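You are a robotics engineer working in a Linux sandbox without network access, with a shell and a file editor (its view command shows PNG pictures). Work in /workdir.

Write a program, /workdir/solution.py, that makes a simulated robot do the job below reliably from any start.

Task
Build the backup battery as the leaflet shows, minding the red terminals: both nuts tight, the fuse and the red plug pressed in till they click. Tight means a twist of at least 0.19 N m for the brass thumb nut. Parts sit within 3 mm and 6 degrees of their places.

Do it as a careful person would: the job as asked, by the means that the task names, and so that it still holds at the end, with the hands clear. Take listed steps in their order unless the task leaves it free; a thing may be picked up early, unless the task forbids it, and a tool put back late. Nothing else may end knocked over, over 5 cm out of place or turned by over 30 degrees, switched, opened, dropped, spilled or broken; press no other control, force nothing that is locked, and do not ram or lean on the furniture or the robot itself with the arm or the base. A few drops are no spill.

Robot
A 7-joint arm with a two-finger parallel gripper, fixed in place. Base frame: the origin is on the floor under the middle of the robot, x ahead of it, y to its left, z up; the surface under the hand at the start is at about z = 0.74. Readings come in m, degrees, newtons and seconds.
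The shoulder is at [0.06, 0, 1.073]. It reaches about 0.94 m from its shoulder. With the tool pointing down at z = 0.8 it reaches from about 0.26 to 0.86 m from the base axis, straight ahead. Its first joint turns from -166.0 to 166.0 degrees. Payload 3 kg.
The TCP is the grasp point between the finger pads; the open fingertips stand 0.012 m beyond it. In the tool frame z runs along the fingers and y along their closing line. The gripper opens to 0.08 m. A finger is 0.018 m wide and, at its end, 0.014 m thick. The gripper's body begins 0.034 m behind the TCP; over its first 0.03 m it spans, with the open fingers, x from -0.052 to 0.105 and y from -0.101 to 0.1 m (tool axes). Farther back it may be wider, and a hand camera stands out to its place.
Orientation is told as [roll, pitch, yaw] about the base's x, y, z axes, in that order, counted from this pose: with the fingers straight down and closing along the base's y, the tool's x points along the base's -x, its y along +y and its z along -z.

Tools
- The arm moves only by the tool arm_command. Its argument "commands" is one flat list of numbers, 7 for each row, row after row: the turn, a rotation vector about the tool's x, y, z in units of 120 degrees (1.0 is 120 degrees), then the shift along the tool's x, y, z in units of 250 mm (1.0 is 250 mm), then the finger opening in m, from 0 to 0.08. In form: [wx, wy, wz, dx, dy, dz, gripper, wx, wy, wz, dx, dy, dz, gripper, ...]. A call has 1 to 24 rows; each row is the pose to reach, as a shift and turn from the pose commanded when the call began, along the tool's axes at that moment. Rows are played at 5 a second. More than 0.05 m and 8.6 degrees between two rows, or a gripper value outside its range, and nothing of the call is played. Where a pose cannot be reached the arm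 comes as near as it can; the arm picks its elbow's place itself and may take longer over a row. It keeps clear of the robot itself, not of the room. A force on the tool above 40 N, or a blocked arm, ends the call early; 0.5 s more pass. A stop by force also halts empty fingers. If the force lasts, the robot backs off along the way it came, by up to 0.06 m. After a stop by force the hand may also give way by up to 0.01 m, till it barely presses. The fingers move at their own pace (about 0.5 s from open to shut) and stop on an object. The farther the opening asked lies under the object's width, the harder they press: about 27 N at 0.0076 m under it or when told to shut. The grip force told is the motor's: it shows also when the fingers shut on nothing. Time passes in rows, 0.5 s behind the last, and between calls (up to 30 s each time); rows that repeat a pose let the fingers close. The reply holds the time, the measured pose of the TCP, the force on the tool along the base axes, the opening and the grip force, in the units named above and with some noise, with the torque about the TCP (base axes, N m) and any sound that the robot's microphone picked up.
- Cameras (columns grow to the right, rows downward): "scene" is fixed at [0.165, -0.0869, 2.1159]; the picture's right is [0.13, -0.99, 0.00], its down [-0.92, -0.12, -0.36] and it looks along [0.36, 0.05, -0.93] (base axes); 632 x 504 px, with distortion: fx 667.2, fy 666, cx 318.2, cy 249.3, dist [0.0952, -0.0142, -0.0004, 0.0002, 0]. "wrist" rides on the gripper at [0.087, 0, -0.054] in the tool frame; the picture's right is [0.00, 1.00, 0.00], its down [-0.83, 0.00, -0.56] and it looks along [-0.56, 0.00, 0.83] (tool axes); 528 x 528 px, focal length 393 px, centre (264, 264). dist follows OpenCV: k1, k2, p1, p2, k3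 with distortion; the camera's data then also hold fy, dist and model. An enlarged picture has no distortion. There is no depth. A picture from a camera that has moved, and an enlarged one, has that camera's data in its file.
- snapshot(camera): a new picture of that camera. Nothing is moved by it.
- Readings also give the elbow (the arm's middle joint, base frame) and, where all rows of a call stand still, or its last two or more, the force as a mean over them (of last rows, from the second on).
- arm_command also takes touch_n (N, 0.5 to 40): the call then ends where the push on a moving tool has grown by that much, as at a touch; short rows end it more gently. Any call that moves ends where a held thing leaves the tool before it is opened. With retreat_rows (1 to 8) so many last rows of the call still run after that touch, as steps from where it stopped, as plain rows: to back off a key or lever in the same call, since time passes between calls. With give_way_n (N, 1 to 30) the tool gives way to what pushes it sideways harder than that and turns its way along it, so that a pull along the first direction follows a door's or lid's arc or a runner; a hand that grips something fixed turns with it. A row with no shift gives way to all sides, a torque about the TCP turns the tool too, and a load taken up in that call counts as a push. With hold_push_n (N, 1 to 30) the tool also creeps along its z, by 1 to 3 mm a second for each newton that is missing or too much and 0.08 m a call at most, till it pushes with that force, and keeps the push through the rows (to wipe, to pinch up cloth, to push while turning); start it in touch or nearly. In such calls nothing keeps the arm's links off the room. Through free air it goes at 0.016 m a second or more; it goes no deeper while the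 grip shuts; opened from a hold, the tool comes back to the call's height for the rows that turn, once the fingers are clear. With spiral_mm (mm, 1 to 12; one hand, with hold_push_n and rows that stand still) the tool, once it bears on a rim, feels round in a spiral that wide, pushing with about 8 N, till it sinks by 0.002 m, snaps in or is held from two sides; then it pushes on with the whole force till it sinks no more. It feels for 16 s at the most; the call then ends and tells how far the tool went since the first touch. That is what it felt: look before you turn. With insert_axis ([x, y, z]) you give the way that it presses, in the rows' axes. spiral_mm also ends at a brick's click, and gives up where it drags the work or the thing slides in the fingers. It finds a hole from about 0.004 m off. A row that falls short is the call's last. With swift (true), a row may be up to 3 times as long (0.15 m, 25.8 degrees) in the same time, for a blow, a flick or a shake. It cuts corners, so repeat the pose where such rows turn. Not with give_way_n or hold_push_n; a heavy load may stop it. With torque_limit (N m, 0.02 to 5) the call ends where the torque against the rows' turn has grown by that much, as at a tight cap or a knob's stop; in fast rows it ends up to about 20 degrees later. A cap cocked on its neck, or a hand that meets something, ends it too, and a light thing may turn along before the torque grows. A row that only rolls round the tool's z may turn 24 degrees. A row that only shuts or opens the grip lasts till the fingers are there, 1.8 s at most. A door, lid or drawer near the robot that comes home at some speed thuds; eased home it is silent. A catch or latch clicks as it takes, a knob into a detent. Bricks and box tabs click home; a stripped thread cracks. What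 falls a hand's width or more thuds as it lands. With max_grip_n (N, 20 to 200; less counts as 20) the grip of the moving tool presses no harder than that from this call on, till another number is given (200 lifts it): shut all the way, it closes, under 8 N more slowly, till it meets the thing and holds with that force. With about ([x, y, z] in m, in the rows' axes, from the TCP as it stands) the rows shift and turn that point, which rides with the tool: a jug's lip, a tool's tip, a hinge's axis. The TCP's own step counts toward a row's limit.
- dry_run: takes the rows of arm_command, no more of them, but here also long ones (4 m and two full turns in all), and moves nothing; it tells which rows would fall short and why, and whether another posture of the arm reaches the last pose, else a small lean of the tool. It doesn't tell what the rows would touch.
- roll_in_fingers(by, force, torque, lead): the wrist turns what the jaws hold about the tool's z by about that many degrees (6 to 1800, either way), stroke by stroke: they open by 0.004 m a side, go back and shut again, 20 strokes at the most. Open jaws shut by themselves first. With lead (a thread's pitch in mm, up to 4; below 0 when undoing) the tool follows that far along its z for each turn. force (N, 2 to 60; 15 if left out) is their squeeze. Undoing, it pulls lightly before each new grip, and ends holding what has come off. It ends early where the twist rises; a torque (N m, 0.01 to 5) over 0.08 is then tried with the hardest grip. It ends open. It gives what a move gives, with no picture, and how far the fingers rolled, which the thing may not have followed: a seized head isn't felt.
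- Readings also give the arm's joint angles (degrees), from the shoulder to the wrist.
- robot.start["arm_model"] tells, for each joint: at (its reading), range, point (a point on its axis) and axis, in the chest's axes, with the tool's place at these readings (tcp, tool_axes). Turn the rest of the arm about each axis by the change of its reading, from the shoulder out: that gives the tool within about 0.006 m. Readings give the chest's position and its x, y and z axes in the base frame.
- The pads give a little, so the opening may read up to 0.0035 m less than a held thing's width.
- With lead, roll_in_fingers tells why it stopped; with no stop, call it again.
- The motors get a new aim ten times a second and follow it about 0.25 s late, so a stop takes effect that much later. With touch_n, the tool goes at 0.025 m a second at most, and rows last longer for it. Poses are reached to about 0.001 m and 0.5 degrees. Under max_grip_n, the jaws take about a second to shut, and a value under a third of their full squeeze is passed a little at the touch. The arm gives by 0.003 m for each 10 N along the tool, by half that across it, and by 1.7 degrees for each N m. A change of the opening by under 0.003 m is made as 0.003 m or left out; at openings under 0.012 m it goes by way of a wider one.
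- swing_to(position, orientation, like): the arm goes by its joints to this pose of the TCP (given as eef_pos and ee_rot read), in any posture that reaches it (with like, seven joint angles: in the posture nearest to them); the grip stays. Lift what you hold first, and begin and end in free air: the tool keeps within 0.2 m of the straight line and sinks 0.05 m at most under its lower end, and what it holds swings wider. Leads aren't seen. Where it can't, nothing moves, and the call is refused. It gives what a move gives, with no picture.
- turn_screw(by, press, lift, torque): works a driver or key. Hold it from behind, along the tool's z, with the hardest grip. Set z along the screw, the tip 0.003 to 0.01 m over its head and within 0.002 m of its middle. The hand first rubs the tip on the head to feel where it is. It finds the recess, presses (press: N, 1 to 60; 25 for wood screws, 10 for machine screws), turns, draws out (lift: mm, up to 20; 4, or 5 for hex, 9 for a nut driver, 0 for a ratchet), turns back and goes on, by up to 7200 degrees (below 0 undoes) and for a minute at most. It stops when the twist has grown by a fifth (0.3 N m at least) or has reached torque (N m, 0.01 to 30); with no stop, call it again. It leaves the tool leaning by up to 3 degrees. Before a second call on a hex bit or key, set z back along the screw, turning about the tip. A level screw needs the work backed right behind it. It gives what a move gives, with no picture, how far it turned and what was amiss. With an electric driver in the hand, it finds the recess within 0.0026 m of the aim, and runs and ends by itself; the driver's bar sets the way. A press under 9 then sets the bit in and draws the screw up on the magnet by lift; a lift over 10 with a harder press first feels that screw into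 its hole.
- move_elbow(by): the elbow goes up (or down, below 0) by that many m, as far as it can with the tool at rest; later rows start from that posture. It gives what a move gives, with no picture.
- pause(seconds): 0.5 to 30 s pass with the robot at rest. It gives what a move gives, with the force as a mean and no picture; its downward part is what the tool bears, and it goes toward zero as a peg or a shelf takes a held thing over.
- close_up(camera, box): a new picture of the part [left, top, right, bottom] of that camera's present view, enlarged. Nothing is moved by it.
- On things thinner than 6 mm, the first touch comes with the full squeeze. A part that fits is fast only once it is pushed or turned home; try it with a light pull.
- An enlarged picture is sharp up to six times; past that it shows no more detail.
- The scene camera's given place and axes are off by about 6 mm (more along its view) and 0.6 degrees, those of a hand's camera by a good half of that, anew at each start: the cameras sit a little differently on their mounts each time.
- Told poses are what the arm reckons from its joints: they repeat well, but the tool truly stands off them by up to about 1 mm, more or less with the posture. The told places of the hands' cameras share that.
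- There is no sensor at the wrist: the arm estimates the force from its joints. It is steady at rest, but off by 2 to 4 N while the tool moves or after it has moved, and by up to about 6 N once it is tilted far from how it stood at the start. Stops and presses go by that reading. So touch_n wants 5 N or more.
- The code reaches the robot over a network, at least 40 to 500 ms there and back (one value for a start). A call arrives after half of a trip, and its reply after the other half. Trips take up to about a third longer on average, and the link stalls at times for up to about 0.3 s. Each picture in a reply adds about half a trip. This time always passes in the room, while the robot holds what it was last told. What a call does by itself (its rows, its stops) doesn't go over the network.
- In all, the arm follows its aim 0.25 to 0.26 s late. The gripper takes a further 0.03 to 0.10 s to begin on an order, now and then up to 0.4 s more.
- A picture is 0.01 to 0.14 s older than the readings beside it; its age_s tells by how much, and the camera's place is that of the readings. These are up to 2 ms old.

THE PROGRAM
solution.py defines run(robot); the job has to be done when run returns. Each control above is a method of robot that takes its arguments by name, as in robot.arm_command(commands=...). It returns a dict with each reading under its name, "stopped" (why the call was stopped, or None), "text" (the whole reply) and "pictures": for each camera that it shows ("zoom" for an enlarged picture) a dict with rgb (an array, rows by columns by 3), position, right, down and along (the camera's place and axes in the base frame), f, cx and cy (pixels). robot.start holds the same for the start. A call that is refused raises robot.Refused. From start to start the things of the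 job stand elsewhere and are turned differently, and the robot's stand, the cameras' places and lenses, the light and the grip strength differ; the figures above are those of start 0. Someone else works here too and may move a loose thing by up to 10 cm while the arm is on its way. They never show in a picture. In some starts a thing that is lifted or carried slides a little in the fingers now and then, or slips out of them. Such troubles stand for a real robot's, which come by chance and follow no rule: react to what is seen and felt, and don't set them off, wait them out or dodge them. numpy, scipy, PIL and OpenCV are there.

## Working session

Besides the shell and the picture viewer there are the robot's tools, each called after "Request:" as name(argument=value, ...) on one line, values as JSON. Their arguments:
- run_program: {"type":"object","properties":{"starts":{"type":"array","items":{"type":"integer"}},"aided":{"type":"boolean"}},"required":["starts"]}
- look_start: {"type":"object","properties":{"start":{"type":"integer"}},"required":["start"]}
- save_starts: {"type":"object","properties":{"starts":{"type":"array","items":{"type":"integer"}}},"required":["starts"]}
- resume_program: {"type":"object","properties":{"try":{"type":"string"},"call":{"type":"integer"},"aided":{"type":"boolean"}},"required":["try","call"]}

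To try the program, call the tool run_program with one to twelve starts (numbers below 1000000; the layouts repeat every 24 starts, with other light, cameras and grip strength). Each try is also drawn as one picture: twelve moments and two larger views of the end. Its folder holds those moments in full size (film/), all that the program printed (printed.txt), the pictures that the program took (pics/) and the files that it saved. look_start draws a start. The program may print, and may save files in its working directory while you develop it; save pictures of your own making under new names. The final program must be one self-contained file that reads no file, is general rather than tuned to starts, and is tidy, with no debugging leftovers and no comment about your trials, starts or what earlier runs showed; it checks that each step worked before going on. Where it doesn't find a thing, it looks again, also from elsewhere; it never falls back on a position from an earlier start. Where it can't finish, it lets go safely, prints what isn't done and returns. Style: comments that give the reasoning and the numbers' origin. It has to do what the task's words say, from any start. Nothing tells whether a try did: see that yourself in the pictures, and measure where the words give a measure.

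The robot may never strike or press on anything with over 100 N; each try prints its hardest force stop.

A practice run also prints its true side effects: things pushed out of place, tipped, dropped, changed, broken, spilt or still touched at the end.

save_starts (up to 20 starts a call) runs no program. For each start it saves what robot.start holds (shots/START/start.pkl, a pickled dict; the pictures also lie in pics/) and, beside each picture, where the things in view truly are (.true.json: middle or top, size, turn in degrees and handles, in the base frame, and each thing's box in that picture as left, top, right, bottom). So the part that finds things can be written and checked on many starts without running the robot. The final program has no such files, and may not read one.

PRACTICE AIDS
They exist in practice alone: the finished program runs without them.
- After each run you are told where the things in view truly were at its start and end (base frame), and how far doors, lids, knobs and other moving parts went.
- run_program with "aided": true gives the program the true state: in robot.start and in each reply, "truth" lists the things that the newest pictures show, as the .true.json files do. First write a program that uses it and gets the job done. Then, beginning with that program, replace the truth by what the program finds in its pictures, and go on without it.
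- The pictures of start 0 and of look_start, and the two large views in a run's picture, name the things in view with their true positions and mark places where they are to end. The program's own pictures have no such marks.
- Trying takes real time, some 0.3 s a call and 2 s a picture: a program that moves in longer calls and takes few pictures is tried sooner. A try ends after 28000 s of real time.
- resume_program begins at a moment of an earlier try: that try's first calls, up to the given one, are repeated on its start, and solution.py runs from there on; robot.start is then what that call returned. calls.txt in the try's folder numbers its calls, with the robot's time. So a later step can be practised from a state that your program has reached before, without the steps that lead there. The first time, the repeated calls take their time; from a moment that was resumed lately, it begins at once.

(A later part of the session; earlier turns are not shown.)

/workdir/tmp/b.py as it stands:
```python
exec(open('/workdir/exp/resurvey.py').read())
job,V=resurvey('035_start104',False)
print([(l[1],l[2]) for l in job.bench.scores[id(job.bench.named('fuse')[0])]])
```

```bash
cd /workdir && ls && ls src && wc -l src/*.py
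```

```text
build.py
exp
mont.py
pics
res.sh
runs
shots
solution.py
src
src_v1
src_v10
src_v2
src_v3
src_v4
src_v5
src_v6
src_v7
src_v8
src_v9
start0
tmp
a_geom.py
b_kin.py
c0_colours.py
c1_shape.py
c2_parts.py
d_view.py
e_search.py
f_hand.py
g_arm.py
h_bench.py
i_plan.py
j_job.py
   109 src/a_geom.py
    77 src/b_kin.py
    29 src/c0_colours.py
   231 src/c1_shape.py
    75 src/c2_parts.py
   229 src/d_view.py
   197 src/e_search.py
   185 src/f_hand.py
    88 src/g_arm.py
   466 src/h_bench.py
   368 src/i_plan.py
   518 src/j_job.py
  2572 total
```

```bash
cd /workdir && cp -r src src_v11 && python3 build.py exp/devrun.py exp/hooks.py exp/full.py && cat exp/devrun.py exp/hooks.py exp/full.py build.py
```

```text
2730 lines
import os,pickle,time,sys,traceback,copy
exec(open('/workdir/exp/dev.py').read())
np.set_printoptions(precision=2,suppress=True,linewidth=170)
START=os.getcwd().split('start')[-1]
LOG=open('log.txt','w');T0=time.time();J=[None];NV=[0]
def log(*a): print(f'[{J[0].arm.robot.n if J[0] else 0:4d} {J[0].arm.state["t"] if J[0] else 0:6.1f}]',*a,file=LOG,flush=True)
_print=print
def print(*a,**k):
    if not k: log('PRINT',*a)
    _print(*a,**k)
class Counting:
    def __init__(s,r,start=None,n=0): s.r=r;s.start=start or r.start;s.n=n;s.Refused=r.Refused;s.truth=s.start.get('truth')
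    def __getattr__(s,k):
        def f(**a):
            try: r=getattr(s.r,k)(**a)
            except s.Refused as e: log('   REFUSED',k,str(e)[:200],a if k=='swing_to' else '',J[0].arm.q,J[0].arm.T[:3,3]);raise
            s.n+=1
            if r.get('truth'): s.truth=r['truth']
            extra=[l for l in r['text'].split('\n') if l.split(':')[0] not in KNOWN] if k not in('snapshot','close_up') else []
            if r.get('stopped') or extra: log('   !',k,str(r.get('stopped'))[:110],'F',r.get('wrist_force'),'g',r.get('opening'),r.get('heard'),[e for e in extra if not e.startswith('stopped')])
            return r
        return f
KNOWN={'t','eef_pos','ee_rot','wrist_force','mean force','torque','opening','grip_force','joint angles','elbow','chest position','chest axes',"joints allow a turn about the tool's z of",'truth','stops so far'}
def six(D): return f'{D[:3,3]*1e3}mm {np.degrees(rotvec_of(D[:3,:3]))}deg'
def after(cls,name):
    def deco(f):
        old=getattr(cls,name)
        def new(self,*a,**k):
            pre=f(self,*a,**k)
            if pre is not None: next(pre)
            r=old(self,*a,**k)
            if pre is not None:
                try: pre.send(r)
                except StopIteration: pass
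            return r
        setattr(cls,name,new)
    return deco
def save(views,things,others,tag):
    NV[0]+=1;n=f'v{J[0].arm.robot.n:04d}_{tag}'
    cv2.imwrite(n+'.jpg',np.hstack([draw(v,things,others) for v in views[:2]])[...,::-1])
def pic(v): return dict(rgb=v.rgb,position=v.told[:3,3],right=v.told[:3,0],down=v.told[:3,1],along=v.told[:3,2],f=v.f,cx=v.middle[0],cy=v.middle[1])
def checkpoint(job,tag):
    b=job.bench
    pickle.dump(dict(n=job.arm.robot.n,start=job.arm.robot.start,mount=b.optics.mount,white=b.optics.white,margin=b.margin,
      things=[(t.name,t.T,t.shape.size,[(pic(v),[c.T for c in v.cover[:2]]) for v in t.views[:3]] if t not in b.built else []) for t in b.things],built=[b.things.index(t) for t in b.built if t in b.things],asked=job.arm.asked,aim=job.arm.aim),open(f'cp_{tag}.pkl','wb'))
    log('checkpoint',tag,'real',round(time.time()-T0))
def restore(robot,path):
    c=pickle.load(open(path,'rb'));job=Job(Counting(robot,c['start'],c['n']));b=job.bench;J[0]=job
    b.optics.mount,b.optics.white,b.margin=c['mount'],c['white'],c['margin']
    for name,T,size,views in c['things']:
        b.things.append(Thing(name,SHAPES.get(name) or Shape([block("table",0,29,size[0]/MM,60,0,305)]),T))
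        b.things[-1].views=[View(p,b.optics,[Thing('finger',FINGER,T) for T in cov]) for p,cov in views]
    b.built=[b.things[k] for k in c['built']];job.arm.asked=c['asked']
    if robot.start is not c['start']: job.arm.call('pause',c['aim'],seconds=.5)
    return job
@after(Planner,'plan')
def _(s,parts,seat):
    t=time.time();r=yield
    if not r: log('plan',seat.label,'NONE %.1fs'%(time.time()-t));return
    part,g,st=r
    A=part.T@g.poses[0];B=st.T@g.poses[0]
    log('plan',seat.label,'at',part.middle,'w',g.widths[0]*1e3,'tcp',g.poses[0][:3,3]*1e3,'lean %.0f>%.0f'%(angle_between(A[:3,2],-UP),angle_between(B[:3,2],-UP)),'seat' if st.seat else 'slot' if st.in_holder else f'table {st.T[:3,3]} tilt {angle_between(st.T[:3,2],UP):.0f}>{angle_between(st.rest.T[:3,2],UP):.0f}','cost %.1f'%g.costs[0],'%.1fs'%(time.time()-t))
@after(Planner,'replan')
def _(s,seat,regrip):
    st=yield
    log('replan',regrip,None if not st else 'seat' if st.seat else f'table {st.T[:3,3]}')
LAST={}
@after(Bench,'locate')
def _(s,*a,**k):
    LAST['locate']=yield
_adjust=adjust
def adjust(*a,**k):
    LAST['adjust']=r=_adjust(*a,**k)
    if a[0][0].name=='nut' and a[4][2]==.01 and a[4][0]==.5: log('   nut %.2f'%r,(inv(J[0].bench.built[0].T)@a[0][0].T)[:3,3]*1e3-(0,0,LID_Z))
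    return r
@after(Bench,'sight_holder')
def _(s,views):
    h=s.named('holder')[0];old=h.T;e=yield
    log('  holder %.2f'%e,six(inv(old)@h.T));save(views,[h]+views[0].cover[2:],s.things,'hold')
@after(Bench,'shows')
def _(s,*a):
    LAST['shows']=yield
@after(Bench,'look')
def _(s,*a,**k):
    LAST['views']=yield
@after(Bench,'inspect')
def _(s,part):
    old=part.T;yield
    log('  inspect',np.array(LAST['locate']),six(inv(old)@part.T),'lift %.1f tilt %.0f'%(part.lift*1e3,angle_between(part.T[:3,2],UP)));save(part.views,[part],s.things,'insp')
@after(Bench,'sight_load')
def _(s,views):
    old=s.in_hand;yield
    log('  load %.2f'%s.load_edges,six(inv(old)@s.in_hand),'g',s.arm.opening,s.arm.state['grip_force'])
    if len(views)==1: save(views,[s.load()],s.things,'load')
@after(Bench,'sight_battery')
def _(s,views,closely=()):
    old=s.built[0].T;e=yield
    log('  battery %.2f'%e,six(inv(old)@s.built[0].T));save(views,s.built+views[0].cover[2:],s.things,'bat')
@after(Bench,'recover')
def _(s,thing):
    old=thing.middle;log('  recover',thing.name,old,'shows',LAST.get('shows'))
    if 'views' in LAST: save(LAST['views'],[t for t in s.things if t.name!='leaflet'],s.things,'lost')
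    yield
    log('  found',thing.middle,np.array(LAST['locate']),'lift %.1f tilt %.0f'%(thing.lift*1e3,angle_between(thing.T[:3,2],UP)))
    if thing.views: save(thing.views,[thing],s.things,'found')
@after(Job,'sits')
def _(s,part,seat,stop=0):
    r=yield
    if np.linalg.norm(part.middle-seat_pose(seat,s.bench.built)[:3,3])<.075 and (not r or part in s.bench.things): log('  sits' if r else '  SITS NOT',six(inv(seat_pose(seat,s.bench.built))@nearest_twin(part.name,part.T,seat_pose(seat,s.bench.built))))
@after(Job,'verify')
def _(s,part,seat,stop=0):
    r=yield
    log('VERIFY',seat.label,r,'%.2f'%LAST['adjust'],'%.2f'%LAST['shows'][0]);save(LAST['views'],[part],s.bench.things,'ver')
@after(Job,'slide')
def _(s,g,way):
    A=s.bench.built[0].T@g.poses[0];log('SLIDE',way*1e3,'tcp',g.poses[0][:3,3]*1e3,'lean %.0f'%angle_between(A[:3,2],-UP));yield
    log('  slid',s.slid*1e3)
@after(Job,'place')
def _(s,seat):
    checkpoint(s,str(s.done));yield
@after(Arm,'roll')
def _(s,angles,jaws=None,**o):
    r=yield
    if o: log('   tight?',not r,s.state['torque'][2],s.state['wrist_force'])
@after(Bench,'survey')
def _(b):
    yield
    log('mount',six(b.optics.mount),'grip',b.arm.state['grip_force'])
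    for t in b.things: log('   ',versus(t,[]))
@after(Job,'shove')
def _(s,part,g,way):
    A=part.T@g.poses[0];old=part.middle;log('SHOVE',part.name,old,way*1e3,'lean %.0f'%angle_between(A[:3,2],-UP));yield
    log('  shoved',(part.middle-old)*1e3)
@after(Bench,'reconsider')
def _(s,d):
    log('RECONSIDER',[t.middle for t in d],[t.middle for t in s.named('leaflet')]);yield
    log('  now',[(t.name,t.middle) for t in s.things if t not in s.built and (t in d or t.name=='leaflet')],len(s.things))
@after(Bench,'review')
def _(s,point):
    log('REVIEW',point);yield
@after(Bench,'sight_stud')
def _(s,views,seat):
    old=s.built[0].T;yield
    log('  stud %.2f'%LAST['adjust'],(inv(old)@s.built[0].T)[:2,3]*1e3)
_run=run
_Job=Job
def Job(robot):
    J[0]=_Job(robot if isinstance(robot,Counting) else Counting(robot));return J[0]
def run(robot):
    try: _run(robot)
    except Exception: log(traceback.format_exc());_print('CRASH',traceback.format_exc()[-300:])
    log('END real',round(time.time()-T0),'cpu',round(time.process_time()),'rss',__import__('resource').getrusage(0).ru_maxrss//1024)
"""build.py            -> solution.py from src/
   build.py a.py b.py  -> the same, with development files appended"""
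import glob,sys
s=''.join(open(f).read() for f in sorted(glob.glob('/workdir/src/*.py')))
for f in sys.argv[1:]: s+='\n\n'+open(f).read()
compile(s,'solution.py','exec');open('/workdir/solution.py','w').write(s);print(s.count('\n'),'lines')
```

```bash
cd /workdir && cat src/j_job.py
```

```text
# ---------------------------------------------------------------- the job

class Job:
    TRIES = 30  # grips and setbacks for one part
    # Where a part is aimed at, try after try (mm): the seats leave 0.5 to 1 mm a side, and chamfers as much again.
    AIMS = [(0, 0), (0, 0), (0.9, 0), (-0.9, 0), (0, 1.1), (0, -1.1), (0, 2), (0, -2)]

    def __init__(self, robot):
        self.arm = Arm(robot)
        self.bench = Bench(self.arm)
        self.planner = Planner(self.bench)
        self.done = 0  # the number of the last seat whose step is finished
        self.stuck = 0  # how many times running there has been no plan
        self.foresight = 6  # how many more times, at the most, the parts that come after the lid are seen to before it
        self.slid = np.zeros(3)  # how far the battery has been slid to make room
        self.goal = self.arm.T  # the tool pose at which a part is to be taken or left next

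    # ---- taking and leaving

    def approach(self, part, grip):
        """Hover over the place where the part is to be gripped."""
        self.goal = part.T @ grip.poses[0]
        posture = Station(self.bench, part, part.T, grip).postures[0]
        self.arm.set_jaws(max(grip.widths[0] + 14 * MM, 0.05))
        self.bench.travel(pose(p=way_up(self.goal) * HOVER) @ self.goal, posture)

    def descend(self, part, grip):
        """Go down to the part from the hovering place, with the jaws as wide as there is room for."""
        arm, bench = self.arm, self.bench
        tool, width = part.T @ grip.poses[0], grip.widths[0]
        if np.isinf(Station(bench, part, part.T, grip, room=0.5 * MM).costs[0]) or gap(arm.T, tool)[1] > 20:
            raise Setback(f"the {part.name} lies otherwise than it seemed")
        way = way_up(tool)
        openings = [ajar(width) + extra * MM * bool(width) for extra in (0, 3, 6, 10)]
        gaps = [clearance(tool, hand(o), bench.things, way * HOVER, 3 * MM)[0] for o in openings]
        arm.set_jaws(max(o for o, g in zip(openings, gaps) if g >= gaps[0] - 0.1 * MM))
        bench.go(pose(p=way * 0.04) @ tool)
        if part not in bench.trusted and not bench.outlined(part, bench.look(part.corners, wide=False)):
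            bench.trusted.append(part)
            part.views = []
            bench.go(pose(p=way * HOVER) @ tool)
            raise Setback(f"the {part.name} seems to have been moved")
        part.tried.append(grip.poses[0])
        if not (arm.feel(pose(p=way * 0.006) @ tool) and arm.feel(tool)):
            arm.move(pose(p=way * HOVER) @ tool)
            bench.recover(part)
            bench.review(part.middle)
            raise Setback(f"the fingers met something on the way to the {part.name}")
        return tool

    def seize(self, part, grip):
        arm, width = self.arm, grip.widths[0]
        tool = self.descend(part, grip)
        if part.corners[:, 2].max() < TABLE + 6 * MM:  # for a thin part the fingers bear on the table with some 3 N
            arm.move(shift(z=-min(finger.lift for finger in fingers(tool, width)) - 1 * MM) @ tool)
        arm.roll([0] * 2, [min(arm.asked, ajar(width - 2 * MM))] * 2)  # with little run-up the pads meet it gently
        arm.set_jaws(0)
        if not max(0.5 * MM, 0.5 * width - 2 * MM) < arm.opening < width + 2 * MM:
            self.unhand(max(width, arm.opening))
            self.bench.recover(part)
            raise Setback(f"the grip on the {part.name} failed")
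        return tool

    def unhand(self, width, back=0.0):
        """Open, and go up; but first back along the fingers by so much."""
        arm = self.arm
        arm.set_jaws(ajar(width))
        tool, way = arm.aim @ shift(z=-back), way_up(arm.aim)
        arm.feel(*[tool] * bool(back), pose(p=way * 0.025) @ tool)
        arm.move(pose(p=way * HOVER) @ tool)  # as far as the arm reaches

    def take(self, part, grip):
        arm, bench = self.arm, self.bench
        self.approach(part, grip)
        bench.inspect(part)
        tool = self.seize(part, grip)
        bench.hold(part, inv(grip.poses[0]), min(grip.widths[0], arm.opening + 2 * MM))
        arm.feel(shift(z=0.02) @ tool)
        bench.check_hold()
        bench.go(pose(p=way_up(tool) * HOVER) @ tool)
        bench.sight_load(bench.look(bench.load().corners, wide=False))

    def shove(self, part, grip, way):
        """Move a part over the table with the shut fingertips, which bear down with some 6 N."""
        arm, bench = self.arm, self.bench
        self.approach(part, grip)
        bench.inspect(part)
        tool = self.descend(part, grip)
        arm.feel(shift(z=-0.01) @ tool, force=8)
        arm.move(shift(z=-1.5 * MM) @ arm.T)
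        arm.feel(shift(*way) @ arm.aim, force=20)
        gone = (arm.T - tool)[:3, 3] * (1, 1, 0)
        part.T = shift(*gone) @ part.T
        arm.feel(shift(*gone - 4 * MM * unit(way)) @ tool)
        self.unhand(0)
        arm.set_jaws(0.06)
        bench.recover(part)

    def slide(self, grip, way):
        """Slide the battery over the table. It lags some 6 mm behind the hand, as arm and grip give."""
        arm, bench, frame, lag = self.arm, self.bench, self.bench.built[0], 6 * MM * unit(way)
        self.approach(frame, grip)
        views = bench.look()
        bench.check_around(views[0])
        bench.sight_battery(views)
        bench.trusted.append(frame)
        tool, before = self.seize(frame, grip), frame.middle
        arm.feel(shift(*way + lag) @ tool, force=25)
        bench.shift_battery(shift(*(arm.T - tool)[:2, 3] - lag[:2]) @ frame.T)
        self.unhand(grip.widths[0], back=0.04)  # out from under the lid's end
        if bench.sight_battery(bench.look()) < 0.35:  # it may have lagged and turned
            bench.recover(frame)
        self.slid += (frame.middle - before) * (1, 1, 0)

    def look_ahead(self):
        """With its lid on, the battery is harder to slide and to reach over. So now is the time to slide it, if it
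        stands too far off for the upright hand or bars the way to a later part. Returns a plan to fetch such a part."""
        planner, barred = self.planner, self.planner.barred(self.bench.loose("nut", "fuse", "plug"))

        def enough():
            return all(map(planner.within_grasp, barred)) and all(planner.stance(seat) for seat in SEATS if seat.stop)

        for part in barred:
            self.bench.recover(part)
        slide = not enough() and planner.make_room(enough, (0.035, 0.05))
        if slide:
            self.slide(*slide)
        plan = planner.removal(planner.barred(barred))
        if not (slide or plan):
            self.foresight = 0
            self.slide_back()
        return plan

    def slide_back(self):
        """Nothing may end over 5 cm out of its place; 4 cm leave some for what the nuts' strokes drag."""
        for rest in (0.015, 0.028) * 3:
            way = rest * unit(self.slid) - self.slid
            grip = np.linalg.norm(self.slid) > 0.04 and self.planner.slide_grip(way)
            try:
                if grip:
                    self.slide(grip, way)
            except Setback as setback:
                print(f"the battery: {setback}")

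    def let_go(self):
        self.bench.check_hold()
        part = self.bench.release()
        self.unhand(self.bench.width)
        return part

    def carry_to(self, station):
        """Bring the load over the station and see that, as it is held by then, the hand has room there."""
        bench = self.bench
        self.goal = station.T @ inv(bench.in_hand)
        bench.travel(shift(z=station.rise) @ self.goal, station.postures[0])
        views = bench.look(np.vstack([bench.load().corners, bench.held.at(station.T).corners]))
        bench.sight_load(views)
        bench.check_around(views[0])
        if not self.planner.recheck(station):
            raise Setback(f"the {bench.held.name} has shifted in the fingers")
        return views

    def put_down(self, station):
        arm, bench = self.arm, self.bench
        self.carry_to(station)
        bench.go(shift(z=0.035) @ station.T @ inv(bench.in_hand))
        if station.in_holder:
            return self.stand_up(station)
        if arm.feel(shift(z=0.004) @ station.T @ inv(bench.in_hand)):
            arm.feel(station.T @ inv(bench.in_hand))
        part = self.let_go()
        if gap(station.T, station.rest.T)[1] > 1:
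            bench.recover(part)

    def set_aside(self):
        """Lower the load onto a bare spot till it or the fingers touch, however it may be held."""
        arm, bench = self.arm, self.bench
        turns = np.array([rz(yaw) @ DOWN for yaw in range(0, 360, 45)])
        tools = self.planner.bare_spots(bench.held)[0] @ pose(turns, 0.15 * UP)
        postures, reached = arm.kin.postures(tools)
        k = (np.abs(postures - arm.q).max(1) + 1000 * ~reached).argmin()
        bench.travel(tools[k], postures[k])
        arm.feel(shift(z=(TIP + 2) * MM - 0.15) @ tools[k])
        return self.let_go()

    def stand_up(self, station):
        """From just over the holder, drop the load into its slot."""
        arm, bench, holder = self.arm, self.bench, self.bench.named("holder")[0]
        local, sunk = inv(holder.T) @ station.T, inv(holder.T) @ station.rest.T

        def tool(up):
            return shift(z=up) @ holder.T @ local @ inv(bench.in_hand)

        for up in (0.014, 0.009):
            views = bench.look(np.vstack([bench.load().corners, holder.corners]))
            bench.sight_load(views)
            if bench.sight_holder(views) < 0.3:
                bench.go(tool(HOVER))
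                bench.recover(holder)
                raise Setback("the holder isn't where it was")
            arm.feel(tool(up))
        arm.feel(tool(0))
        bench.check_hold()
        if (arm.T - tool(0))[2, 3] > 3 * MM:
            bench.go(tool(HOVER))
            raise Setback("it won't go into the holder")
        self.let_go().T = holder.T @ sunk

    # ---- putting a part in

    def insert(self, station):
        """Lower the load into its seat and let go. Returns the part, or None if it won't go in."""
        arm, bench, seat = self.arm, self.bench, station.seat
        stop = max(station.stop, seat.stop)

        def goal(up, x=0.0, y=0.0):
            return nearest_twin(seat.name, seat_pose(seat, bench.built) @ shift(x, y, up), station.T)

        def tool(*place):
            return goal(*place) @ inv(bench.in_hand)

        def lower(*places):
            """Tells whether the tool came within 2.5 mm of the last place's height."""
            arm.feel(*(tool(*place) for place in places))
            bench.check_hold()
            return (arm.T - tool(*places[-1]))[2, 3] < 2.5 * MM

        def sight():
            views = bench.look(np.vstack([bench.load().corners, bench.held.at(goal(seat.gate)).corners]))
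            bench.sight_load(views)
            bench.sight_battery(views, seat.on)
            if seat.name == "nut":
                bench.sight_stud(views, seat)

        if bench.sight_battery(self.carry_to(station), seat.on) < 0.2:
            bench.recover(bench.built[0])
            raise Setback("the battery isn't where it was")
        past = (PILLAR_TOP - FLOOR - 10) * MM
        by_pillar = [(past + 0.06, seat.aside), (past, seat.aside), (past - 0.03, seat.aside / 3)]
        arm.snapped = False
        if lower(*by_pillar * bool(seat.aside), (seat.gate + 0.012,)):
            for x, y in np.array(self.AIMS) * MM:
                sight()
                for _ in range(4):  # the arm lands better after a move than it corrects at rest
                    lower((seat.gate + 0.005, x, y))
                    lower((seat.gate + 0.0015, x, y))
                    if np.linalg.norm((bench.load().T - goal(0, x, y))[:2, 3]) < 0.3 * MM:
                        break
                if (lower((max(seat.gate - 0.005, stop), x, y))
                        and (seat.gate < 0.02 or lower((stop + 0.005,))) and lower((stop,))):
                    if seat.gate < 0.02:  # a small part may have swivelled in the fingers instead of going in
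                        bench.sight_load(bench.look(bench.load().corners, wide=False))
                    if self.sits(bench.load(), seat, stop):
                        if station.stop < stop or seat is SEATS[-1] and arm.T[2, 2] < -0.9:
                            self.push_home(arm.aim, stop + 2 * MM)
                        part = self.let_go()
                        part.T = shift(z=seat.stop - stop) @ part.T
                        return part
                bench.go(shift(z=max(0, (goal(seat.gate + 0.008) - bench.load().T)[2, 3])) @ arm.T)
        bench.go(shift(z=(goal(station.rise + stop) - bench.load().T)[2, 3]) @ arm.T)

    def sits(self, part, seat, stop=0.0):
        """Whether the part is in its seat, or at most stop over it, within the task's 3 mm and 6 degrees. The small
        parts on the lid are seen up to 2.5 mm too high; a nut or a fuse that isn't fast stands 6 mm higher still."""
        local = inv(seat_pose(seat, self.bench.built)) @ part.T
        skew = gap(np.eye(4), nearest_twin(part.name, local, np.eye(4)))[1]
        x, y, z = apply(local, part.shape.centre) - apply(nearest_twin(part.name, np.eye(4), local), part.shape.centre)
        return np.hypot(x, y) < 2.8 * MM and -3 * MM < z < stop + (4.2 if seat.stop else 2.8) * MM and skew < 5

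    def verify(self, part, seat, stop=0.0):
        """See that the part sits, from where the hand is or else from other sides."""
        bench, views, left = self.bench, [], part.T

        def fit(start):
            part.T = start
            return adjust([part], views, bench.things, (2, 1), (2, 2, 2, 1.5, 1.5, 2)), part.T

        for attempt in range(3):
            if attempt:
                bench.vantage(part.middle, 0.22, views)
            views = bench.look(part.corners)
            starts = [left, nearest_twin(part.name, shift(z=stop) @ seat_pose(seat, bench.built), left)]
            part.T = max(map(fit, starts), key=lambda result: result[0])[1]
            bench.sight_battery(views, seat.on)
            edges = adjust([part], views, bench.things, (1, 0.5), (1, 1, 1, 1, 1, 1))
            bench.paint(views, part)
            orient(part, views)
            if edges > 0.4 and bench.shows(part, views)[0] > 0.1 and self.sits(part, seat, stop):
                part.T = nearest_twin(part.name, part.T, seat_pose(seat, bench.built))
                return True
        part.T = left
        return False

    def choose(self, seat):
        """A plan for the next grip. Empty if, for want of one, something else was done that may help."""
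        bench, planner = self.bench, self.planner
        while seat.name == "lid" and self.foresight:
            self.foresight -= 1
            plan = self.look_ahead()
            if plan:
                return plan
        parts, into_frame = bench.loose(seat.name), inv(bench.built[0].T)
        # One that has fallen onto the battery would be in the way of the others.
        astray = [part for part in parts if (np.abs(apply(into_frame, part.middle)[:2]) < (0.09, 0.045)).all()]
        plan = astray and planner.plan(astray, seat) or planner.plan(parts, seat)
        self.stuck = 0 if plan else self.stuck + 1
        if self.stuck % 5 == 1 or not parts:  # something may have been seen wrongly
            bench.reconsider(parts)
            return ()
        return plan or planner.clearing(parts, seat) or self.rearrange(parts, seat)

    def rearrange(self, parts, seat):
        """Push a part to where it can be gripped; where that can't be done or hasn't helped, slide the battery."""
        planner = self.planner
        push = planner.seat_open(parts[0], seat) and planner.shoving(parts)
        slide = (self.stuck > 3 or not push) and planner.make_room(
            lambda: planner.workable(parts, seat) and planner.plan(parts, seat))
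        if slide:
            self.slide(*slide)
        elif push:
            self.shove(*push)
        else:
            raise Setback("the hand has no room")

    def place(self, seat):
        """Get a part into the seat, by way of the table where no one grip does for both ends of the way."""
        bench, planner = self.bench, self.planner
        station, regrip, bumps = None, False, [self.arm.bumps]
        for _ in range(self.TRIES):
            try:
                if self.arm.bumps > bumps[-1]:  # something isn't as it was thought to be
                    bumps.append(self.arm.bumps)
                    if len(bumps) > 4:
                        break
                    bench.review(self.arm.T[:3, 3] * (1, 1, 0) + (TABLE + 0.04) * UP)
                if not bench.held:
                    for part in bench.loose(seat.name):  # one that has turned out to be in stays in
                        if self.sits(part, seat, seat.stop) and self.verify(part, seat, seat.stop):
                            return part
                    plan = self.choose(seat)
                    if not plan:
                        continue
                    part, grip, station = plan
                    self.take(part, grip)
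                    regrip = grip.costs[0] >= Grips.MAKESHIFT
                if bench.load_edges < 0.3:  # there is no telling how it is held
                    station, regrip = None, True
                station = station and planner.recheck(station) or planner.replan(seat, regrip)
                if not station:
                    bench.recover(self.set_aside())
                    continue
                if not station.seat:
                    self.put_down(station)
                    continue
                part = self.insert(station)
                regrip = True
                if not part:
                    raise Setback("it won't go in")
                if not self.verify(part, station.seat, seat.stop):
                    bench.recover(part)
                    raise Setback("it doesn't sit right")
                if station.seat is seat:
                    return part
            except Setback as setback:
                print(f"{seat.label}: {setback}")
                bench.mishaps.append(self.goal)
                station = None
        raise Setback(f"{seat.label} isn't in its place")

    # ---- making a part fast

    def hover_over(self, seat, opening):
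        """Go over the seat with the tool upright. Returns the tool's axes where it closes along the frame's y."""
        planner = self.planner
        slide = not planner.stance(seat) and planner.make_room(lambda: planner.stance(seat))
        if slide:
            self.slide(*slide)
        if not planner.stance(seat):
            raise Setback("the hand can't stand upright over it")
        R, tool, posture = planner.stance(seat)
        self.arm.set_jaws(opening)
        self.bench.travel(tool, posture)
        return R

    def screw(self, nut, seat):
        """Run the nut down and tighten it. The strokes keep within 35 degrees of the frame's y, where the
        fingers clear the sockets, and their tips stay 8 mm over the nut's foot, above the terminals' caps."""
        arm, bench = self.arm, self.bench
        free, high, low = 30 * MM, (8 + TIP) * MM, (3 + TIP) * MM

        def tool(angle, height):
            return pose(rz(angle) @ R, nut.T[:3, 3] + height * UP)

        def sight():
            """Follow the nut, and the battery that the strokes drag along. Returns the way left to go."""
            views, before = bench.look(nut.corners, wide=False), nut.T
            if adjust([nut], views, bench.things, (3, 1.5, 0.8, 0.5), (0.5, 0.5, 0.01, 1.5, 1.5, 3)) < 0.35:
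                nut.T = before
                raise Setback("the nut can't be made out")
            after, nut.T = nut.T, before
            bench.shift_battery(shift(*(after - before)[:2, 3]) @ bench.built[0].T)
            nut.T = after
            return (nut.T - seat_pose(seat, bench.built))[2, 3]

        R = self.hover_over(seat, free)
        bench.sight_battery(bench.look(nut.corners))
        left, stalls = sight(), 0
        if not (arm.feel(tool(35, high + 0.012)) and arm.feel(tool(35, high))):
            raise Setback("the fingers met something on the way to the nut")
        while left > 0.6 * MM:  # the height is seen to a millimetre or two; the twist tells the rest
            for _ in range(min(6, int(left / MM / LEAD * 360 / 70) + 1)):
                # Rows of 23 degrees, and a rest at each end because the arm lags behind the jaws.
                bench.go(tool(35, high))
                if stalls:  # the thread hasn't caught: bear on it with some 5 N
                    arm.set_jaws(0)
                    arm.move(tool(35, high - 1.5 * MM))
                if not arm.roll([0, 0, 23, 46, 70, 70, 70, 70, 46, 23, 0], [0] * 7 + [free] * 4):
                    raise Setback(f"a stroke was stopped: {arm.state['stopped']}")
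                nut.T = shift(z=-LEAD * MM * 70 / 360) @ nut.T
            before, left = left, sight()
            stalls = stalls + 1 if before - left < 0.35 * MM else 0
            if stalls and left < 3 * MM:
                break
            if stalls > 2:
                raise Setback("the nut doesn't run down")
        # The pads hold best with the whole knurl between them; that low, they have to keep to the side
        # away from the cap. The twist is felt to about 0.1 N m only, so it has to pass 0.22 N m in four of
        # five strokes, and each of them goes on while the pads slip, which they do at about 0.3 N m.
        start, tight = 30 * (seat.T[0, 3] < 0), []
        while sum(tight[-5:]) < 4:
            if len(tight) == 32:
                raise Setback("the nut doesn't get tight")
            bench.go(tool(start, high))
            if len(tight) % 4 == 0:
                sight()
            arm.feel(tool(start, low))
            arm.set_jaws(0)
            tight.append(not arm.roll(range(5, 31, 5), torque_limit=0.22))
            if tight[-1]:
                arm.roll(np.linspace(0, gap(arm.T, tool(start - 30, low))[1], 5)[1:])
            arm.set_jaws(free)
        arm.feel(shift(z=0.025) @ arm.aim)

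    def push_home(self, tool, travel):
        """Push down from the tool pose, 1.5 mm (5 N) more at a time, till the catch is heard. Catches take
        25 N at the most, so one that has borne 31 N in silence was home already. Returns the way gone."""
        arm, unloaded = self.arm, self.arm.state["wrist_force"][2]
        for depth in np.arange(0, 20, 1.5) * MM:
            moved = arm.play(arm.aim, [shift(z=-depth) @ tool])
            gone = (tool - arm.T)[2, 3]
            if not moved or arm.snapped or gone > travel or arm.state["wrist_force"][2] - unloaded > 31:
                break
        arm.play(arm.aim, [shift(z=1 * MM - gone) @ tool])
        return gone

    def press(self, part, seat):
        """Press the part home with the shut fingertips."""
        arm = self.arm
        R = self.hover_over(seat, 0)
        tool = pose(R, part.T[:3, 3] + (part.shape.corners[:, 2].max() + TIP * MM) * UP)
        arm.feel(shift(z=0.012) @ tool)
        arm.feel(shift(z=0.003) @ tool)
        part.T = shift(z=-self.push_home(tool, 0.012)) @ part.T
        self.bench.go(shift(z=0.05) @ tool)
        arm.set_jaws(0.05)

    def fasten(self, part, seat):
        for _ in range(4):
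            try:
                if part.name == "nut":
                    self.screw(part, seat)
                elif not self.arm.snapped:
                    self.press(part, seat)
                if self.verify(part, seat):
                    return
                self.arm.snapped = False
            except Setback as setback:
                print(f"{seat.label}: {setback}")
                self.arm.set_jaws(0.032)
                self.arm.move(shift(z=0.04) @ self.arm.T)
        raise Setback(f"{seat.label} isn't fast")

    # ---- from first to last

    def build(self):
        self.bench.survey()
        for seat in SEATS[self.done + 1:]:
            part = self.place(seat)
            self.bench.built.append(part)
            if seat.stop:
                self.fasten(part, seat)
            self.done += 1
            self.slide_back()

    def withdraw(self):
        """Put down what is still held, if need be right where it is, and take the hand away."""
        arm, bench = self.arm, self.bench
        try:
            if bench.held:
                self.set_aside()
        except Setback:
            if bench.held:
                arm.feel(shift(z=-bench.load().lift) @ arm.T)
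                self.let_go()
        arm.move(*bench.loft(arm.T, arm.q, 0.28)[:2])


def run(robot):
    job = Job(robot)
    for stage in (job.build, job.withdraw):
        try:
            stage()
        except Setback as setback:
            print(f"Given up: {setback}.")
    missing = [seat.label for seat in SEATS[job.done + 1:]]
    print(f"Not done: {', '.join(missing)}." if missing else "The battery is built.")
```

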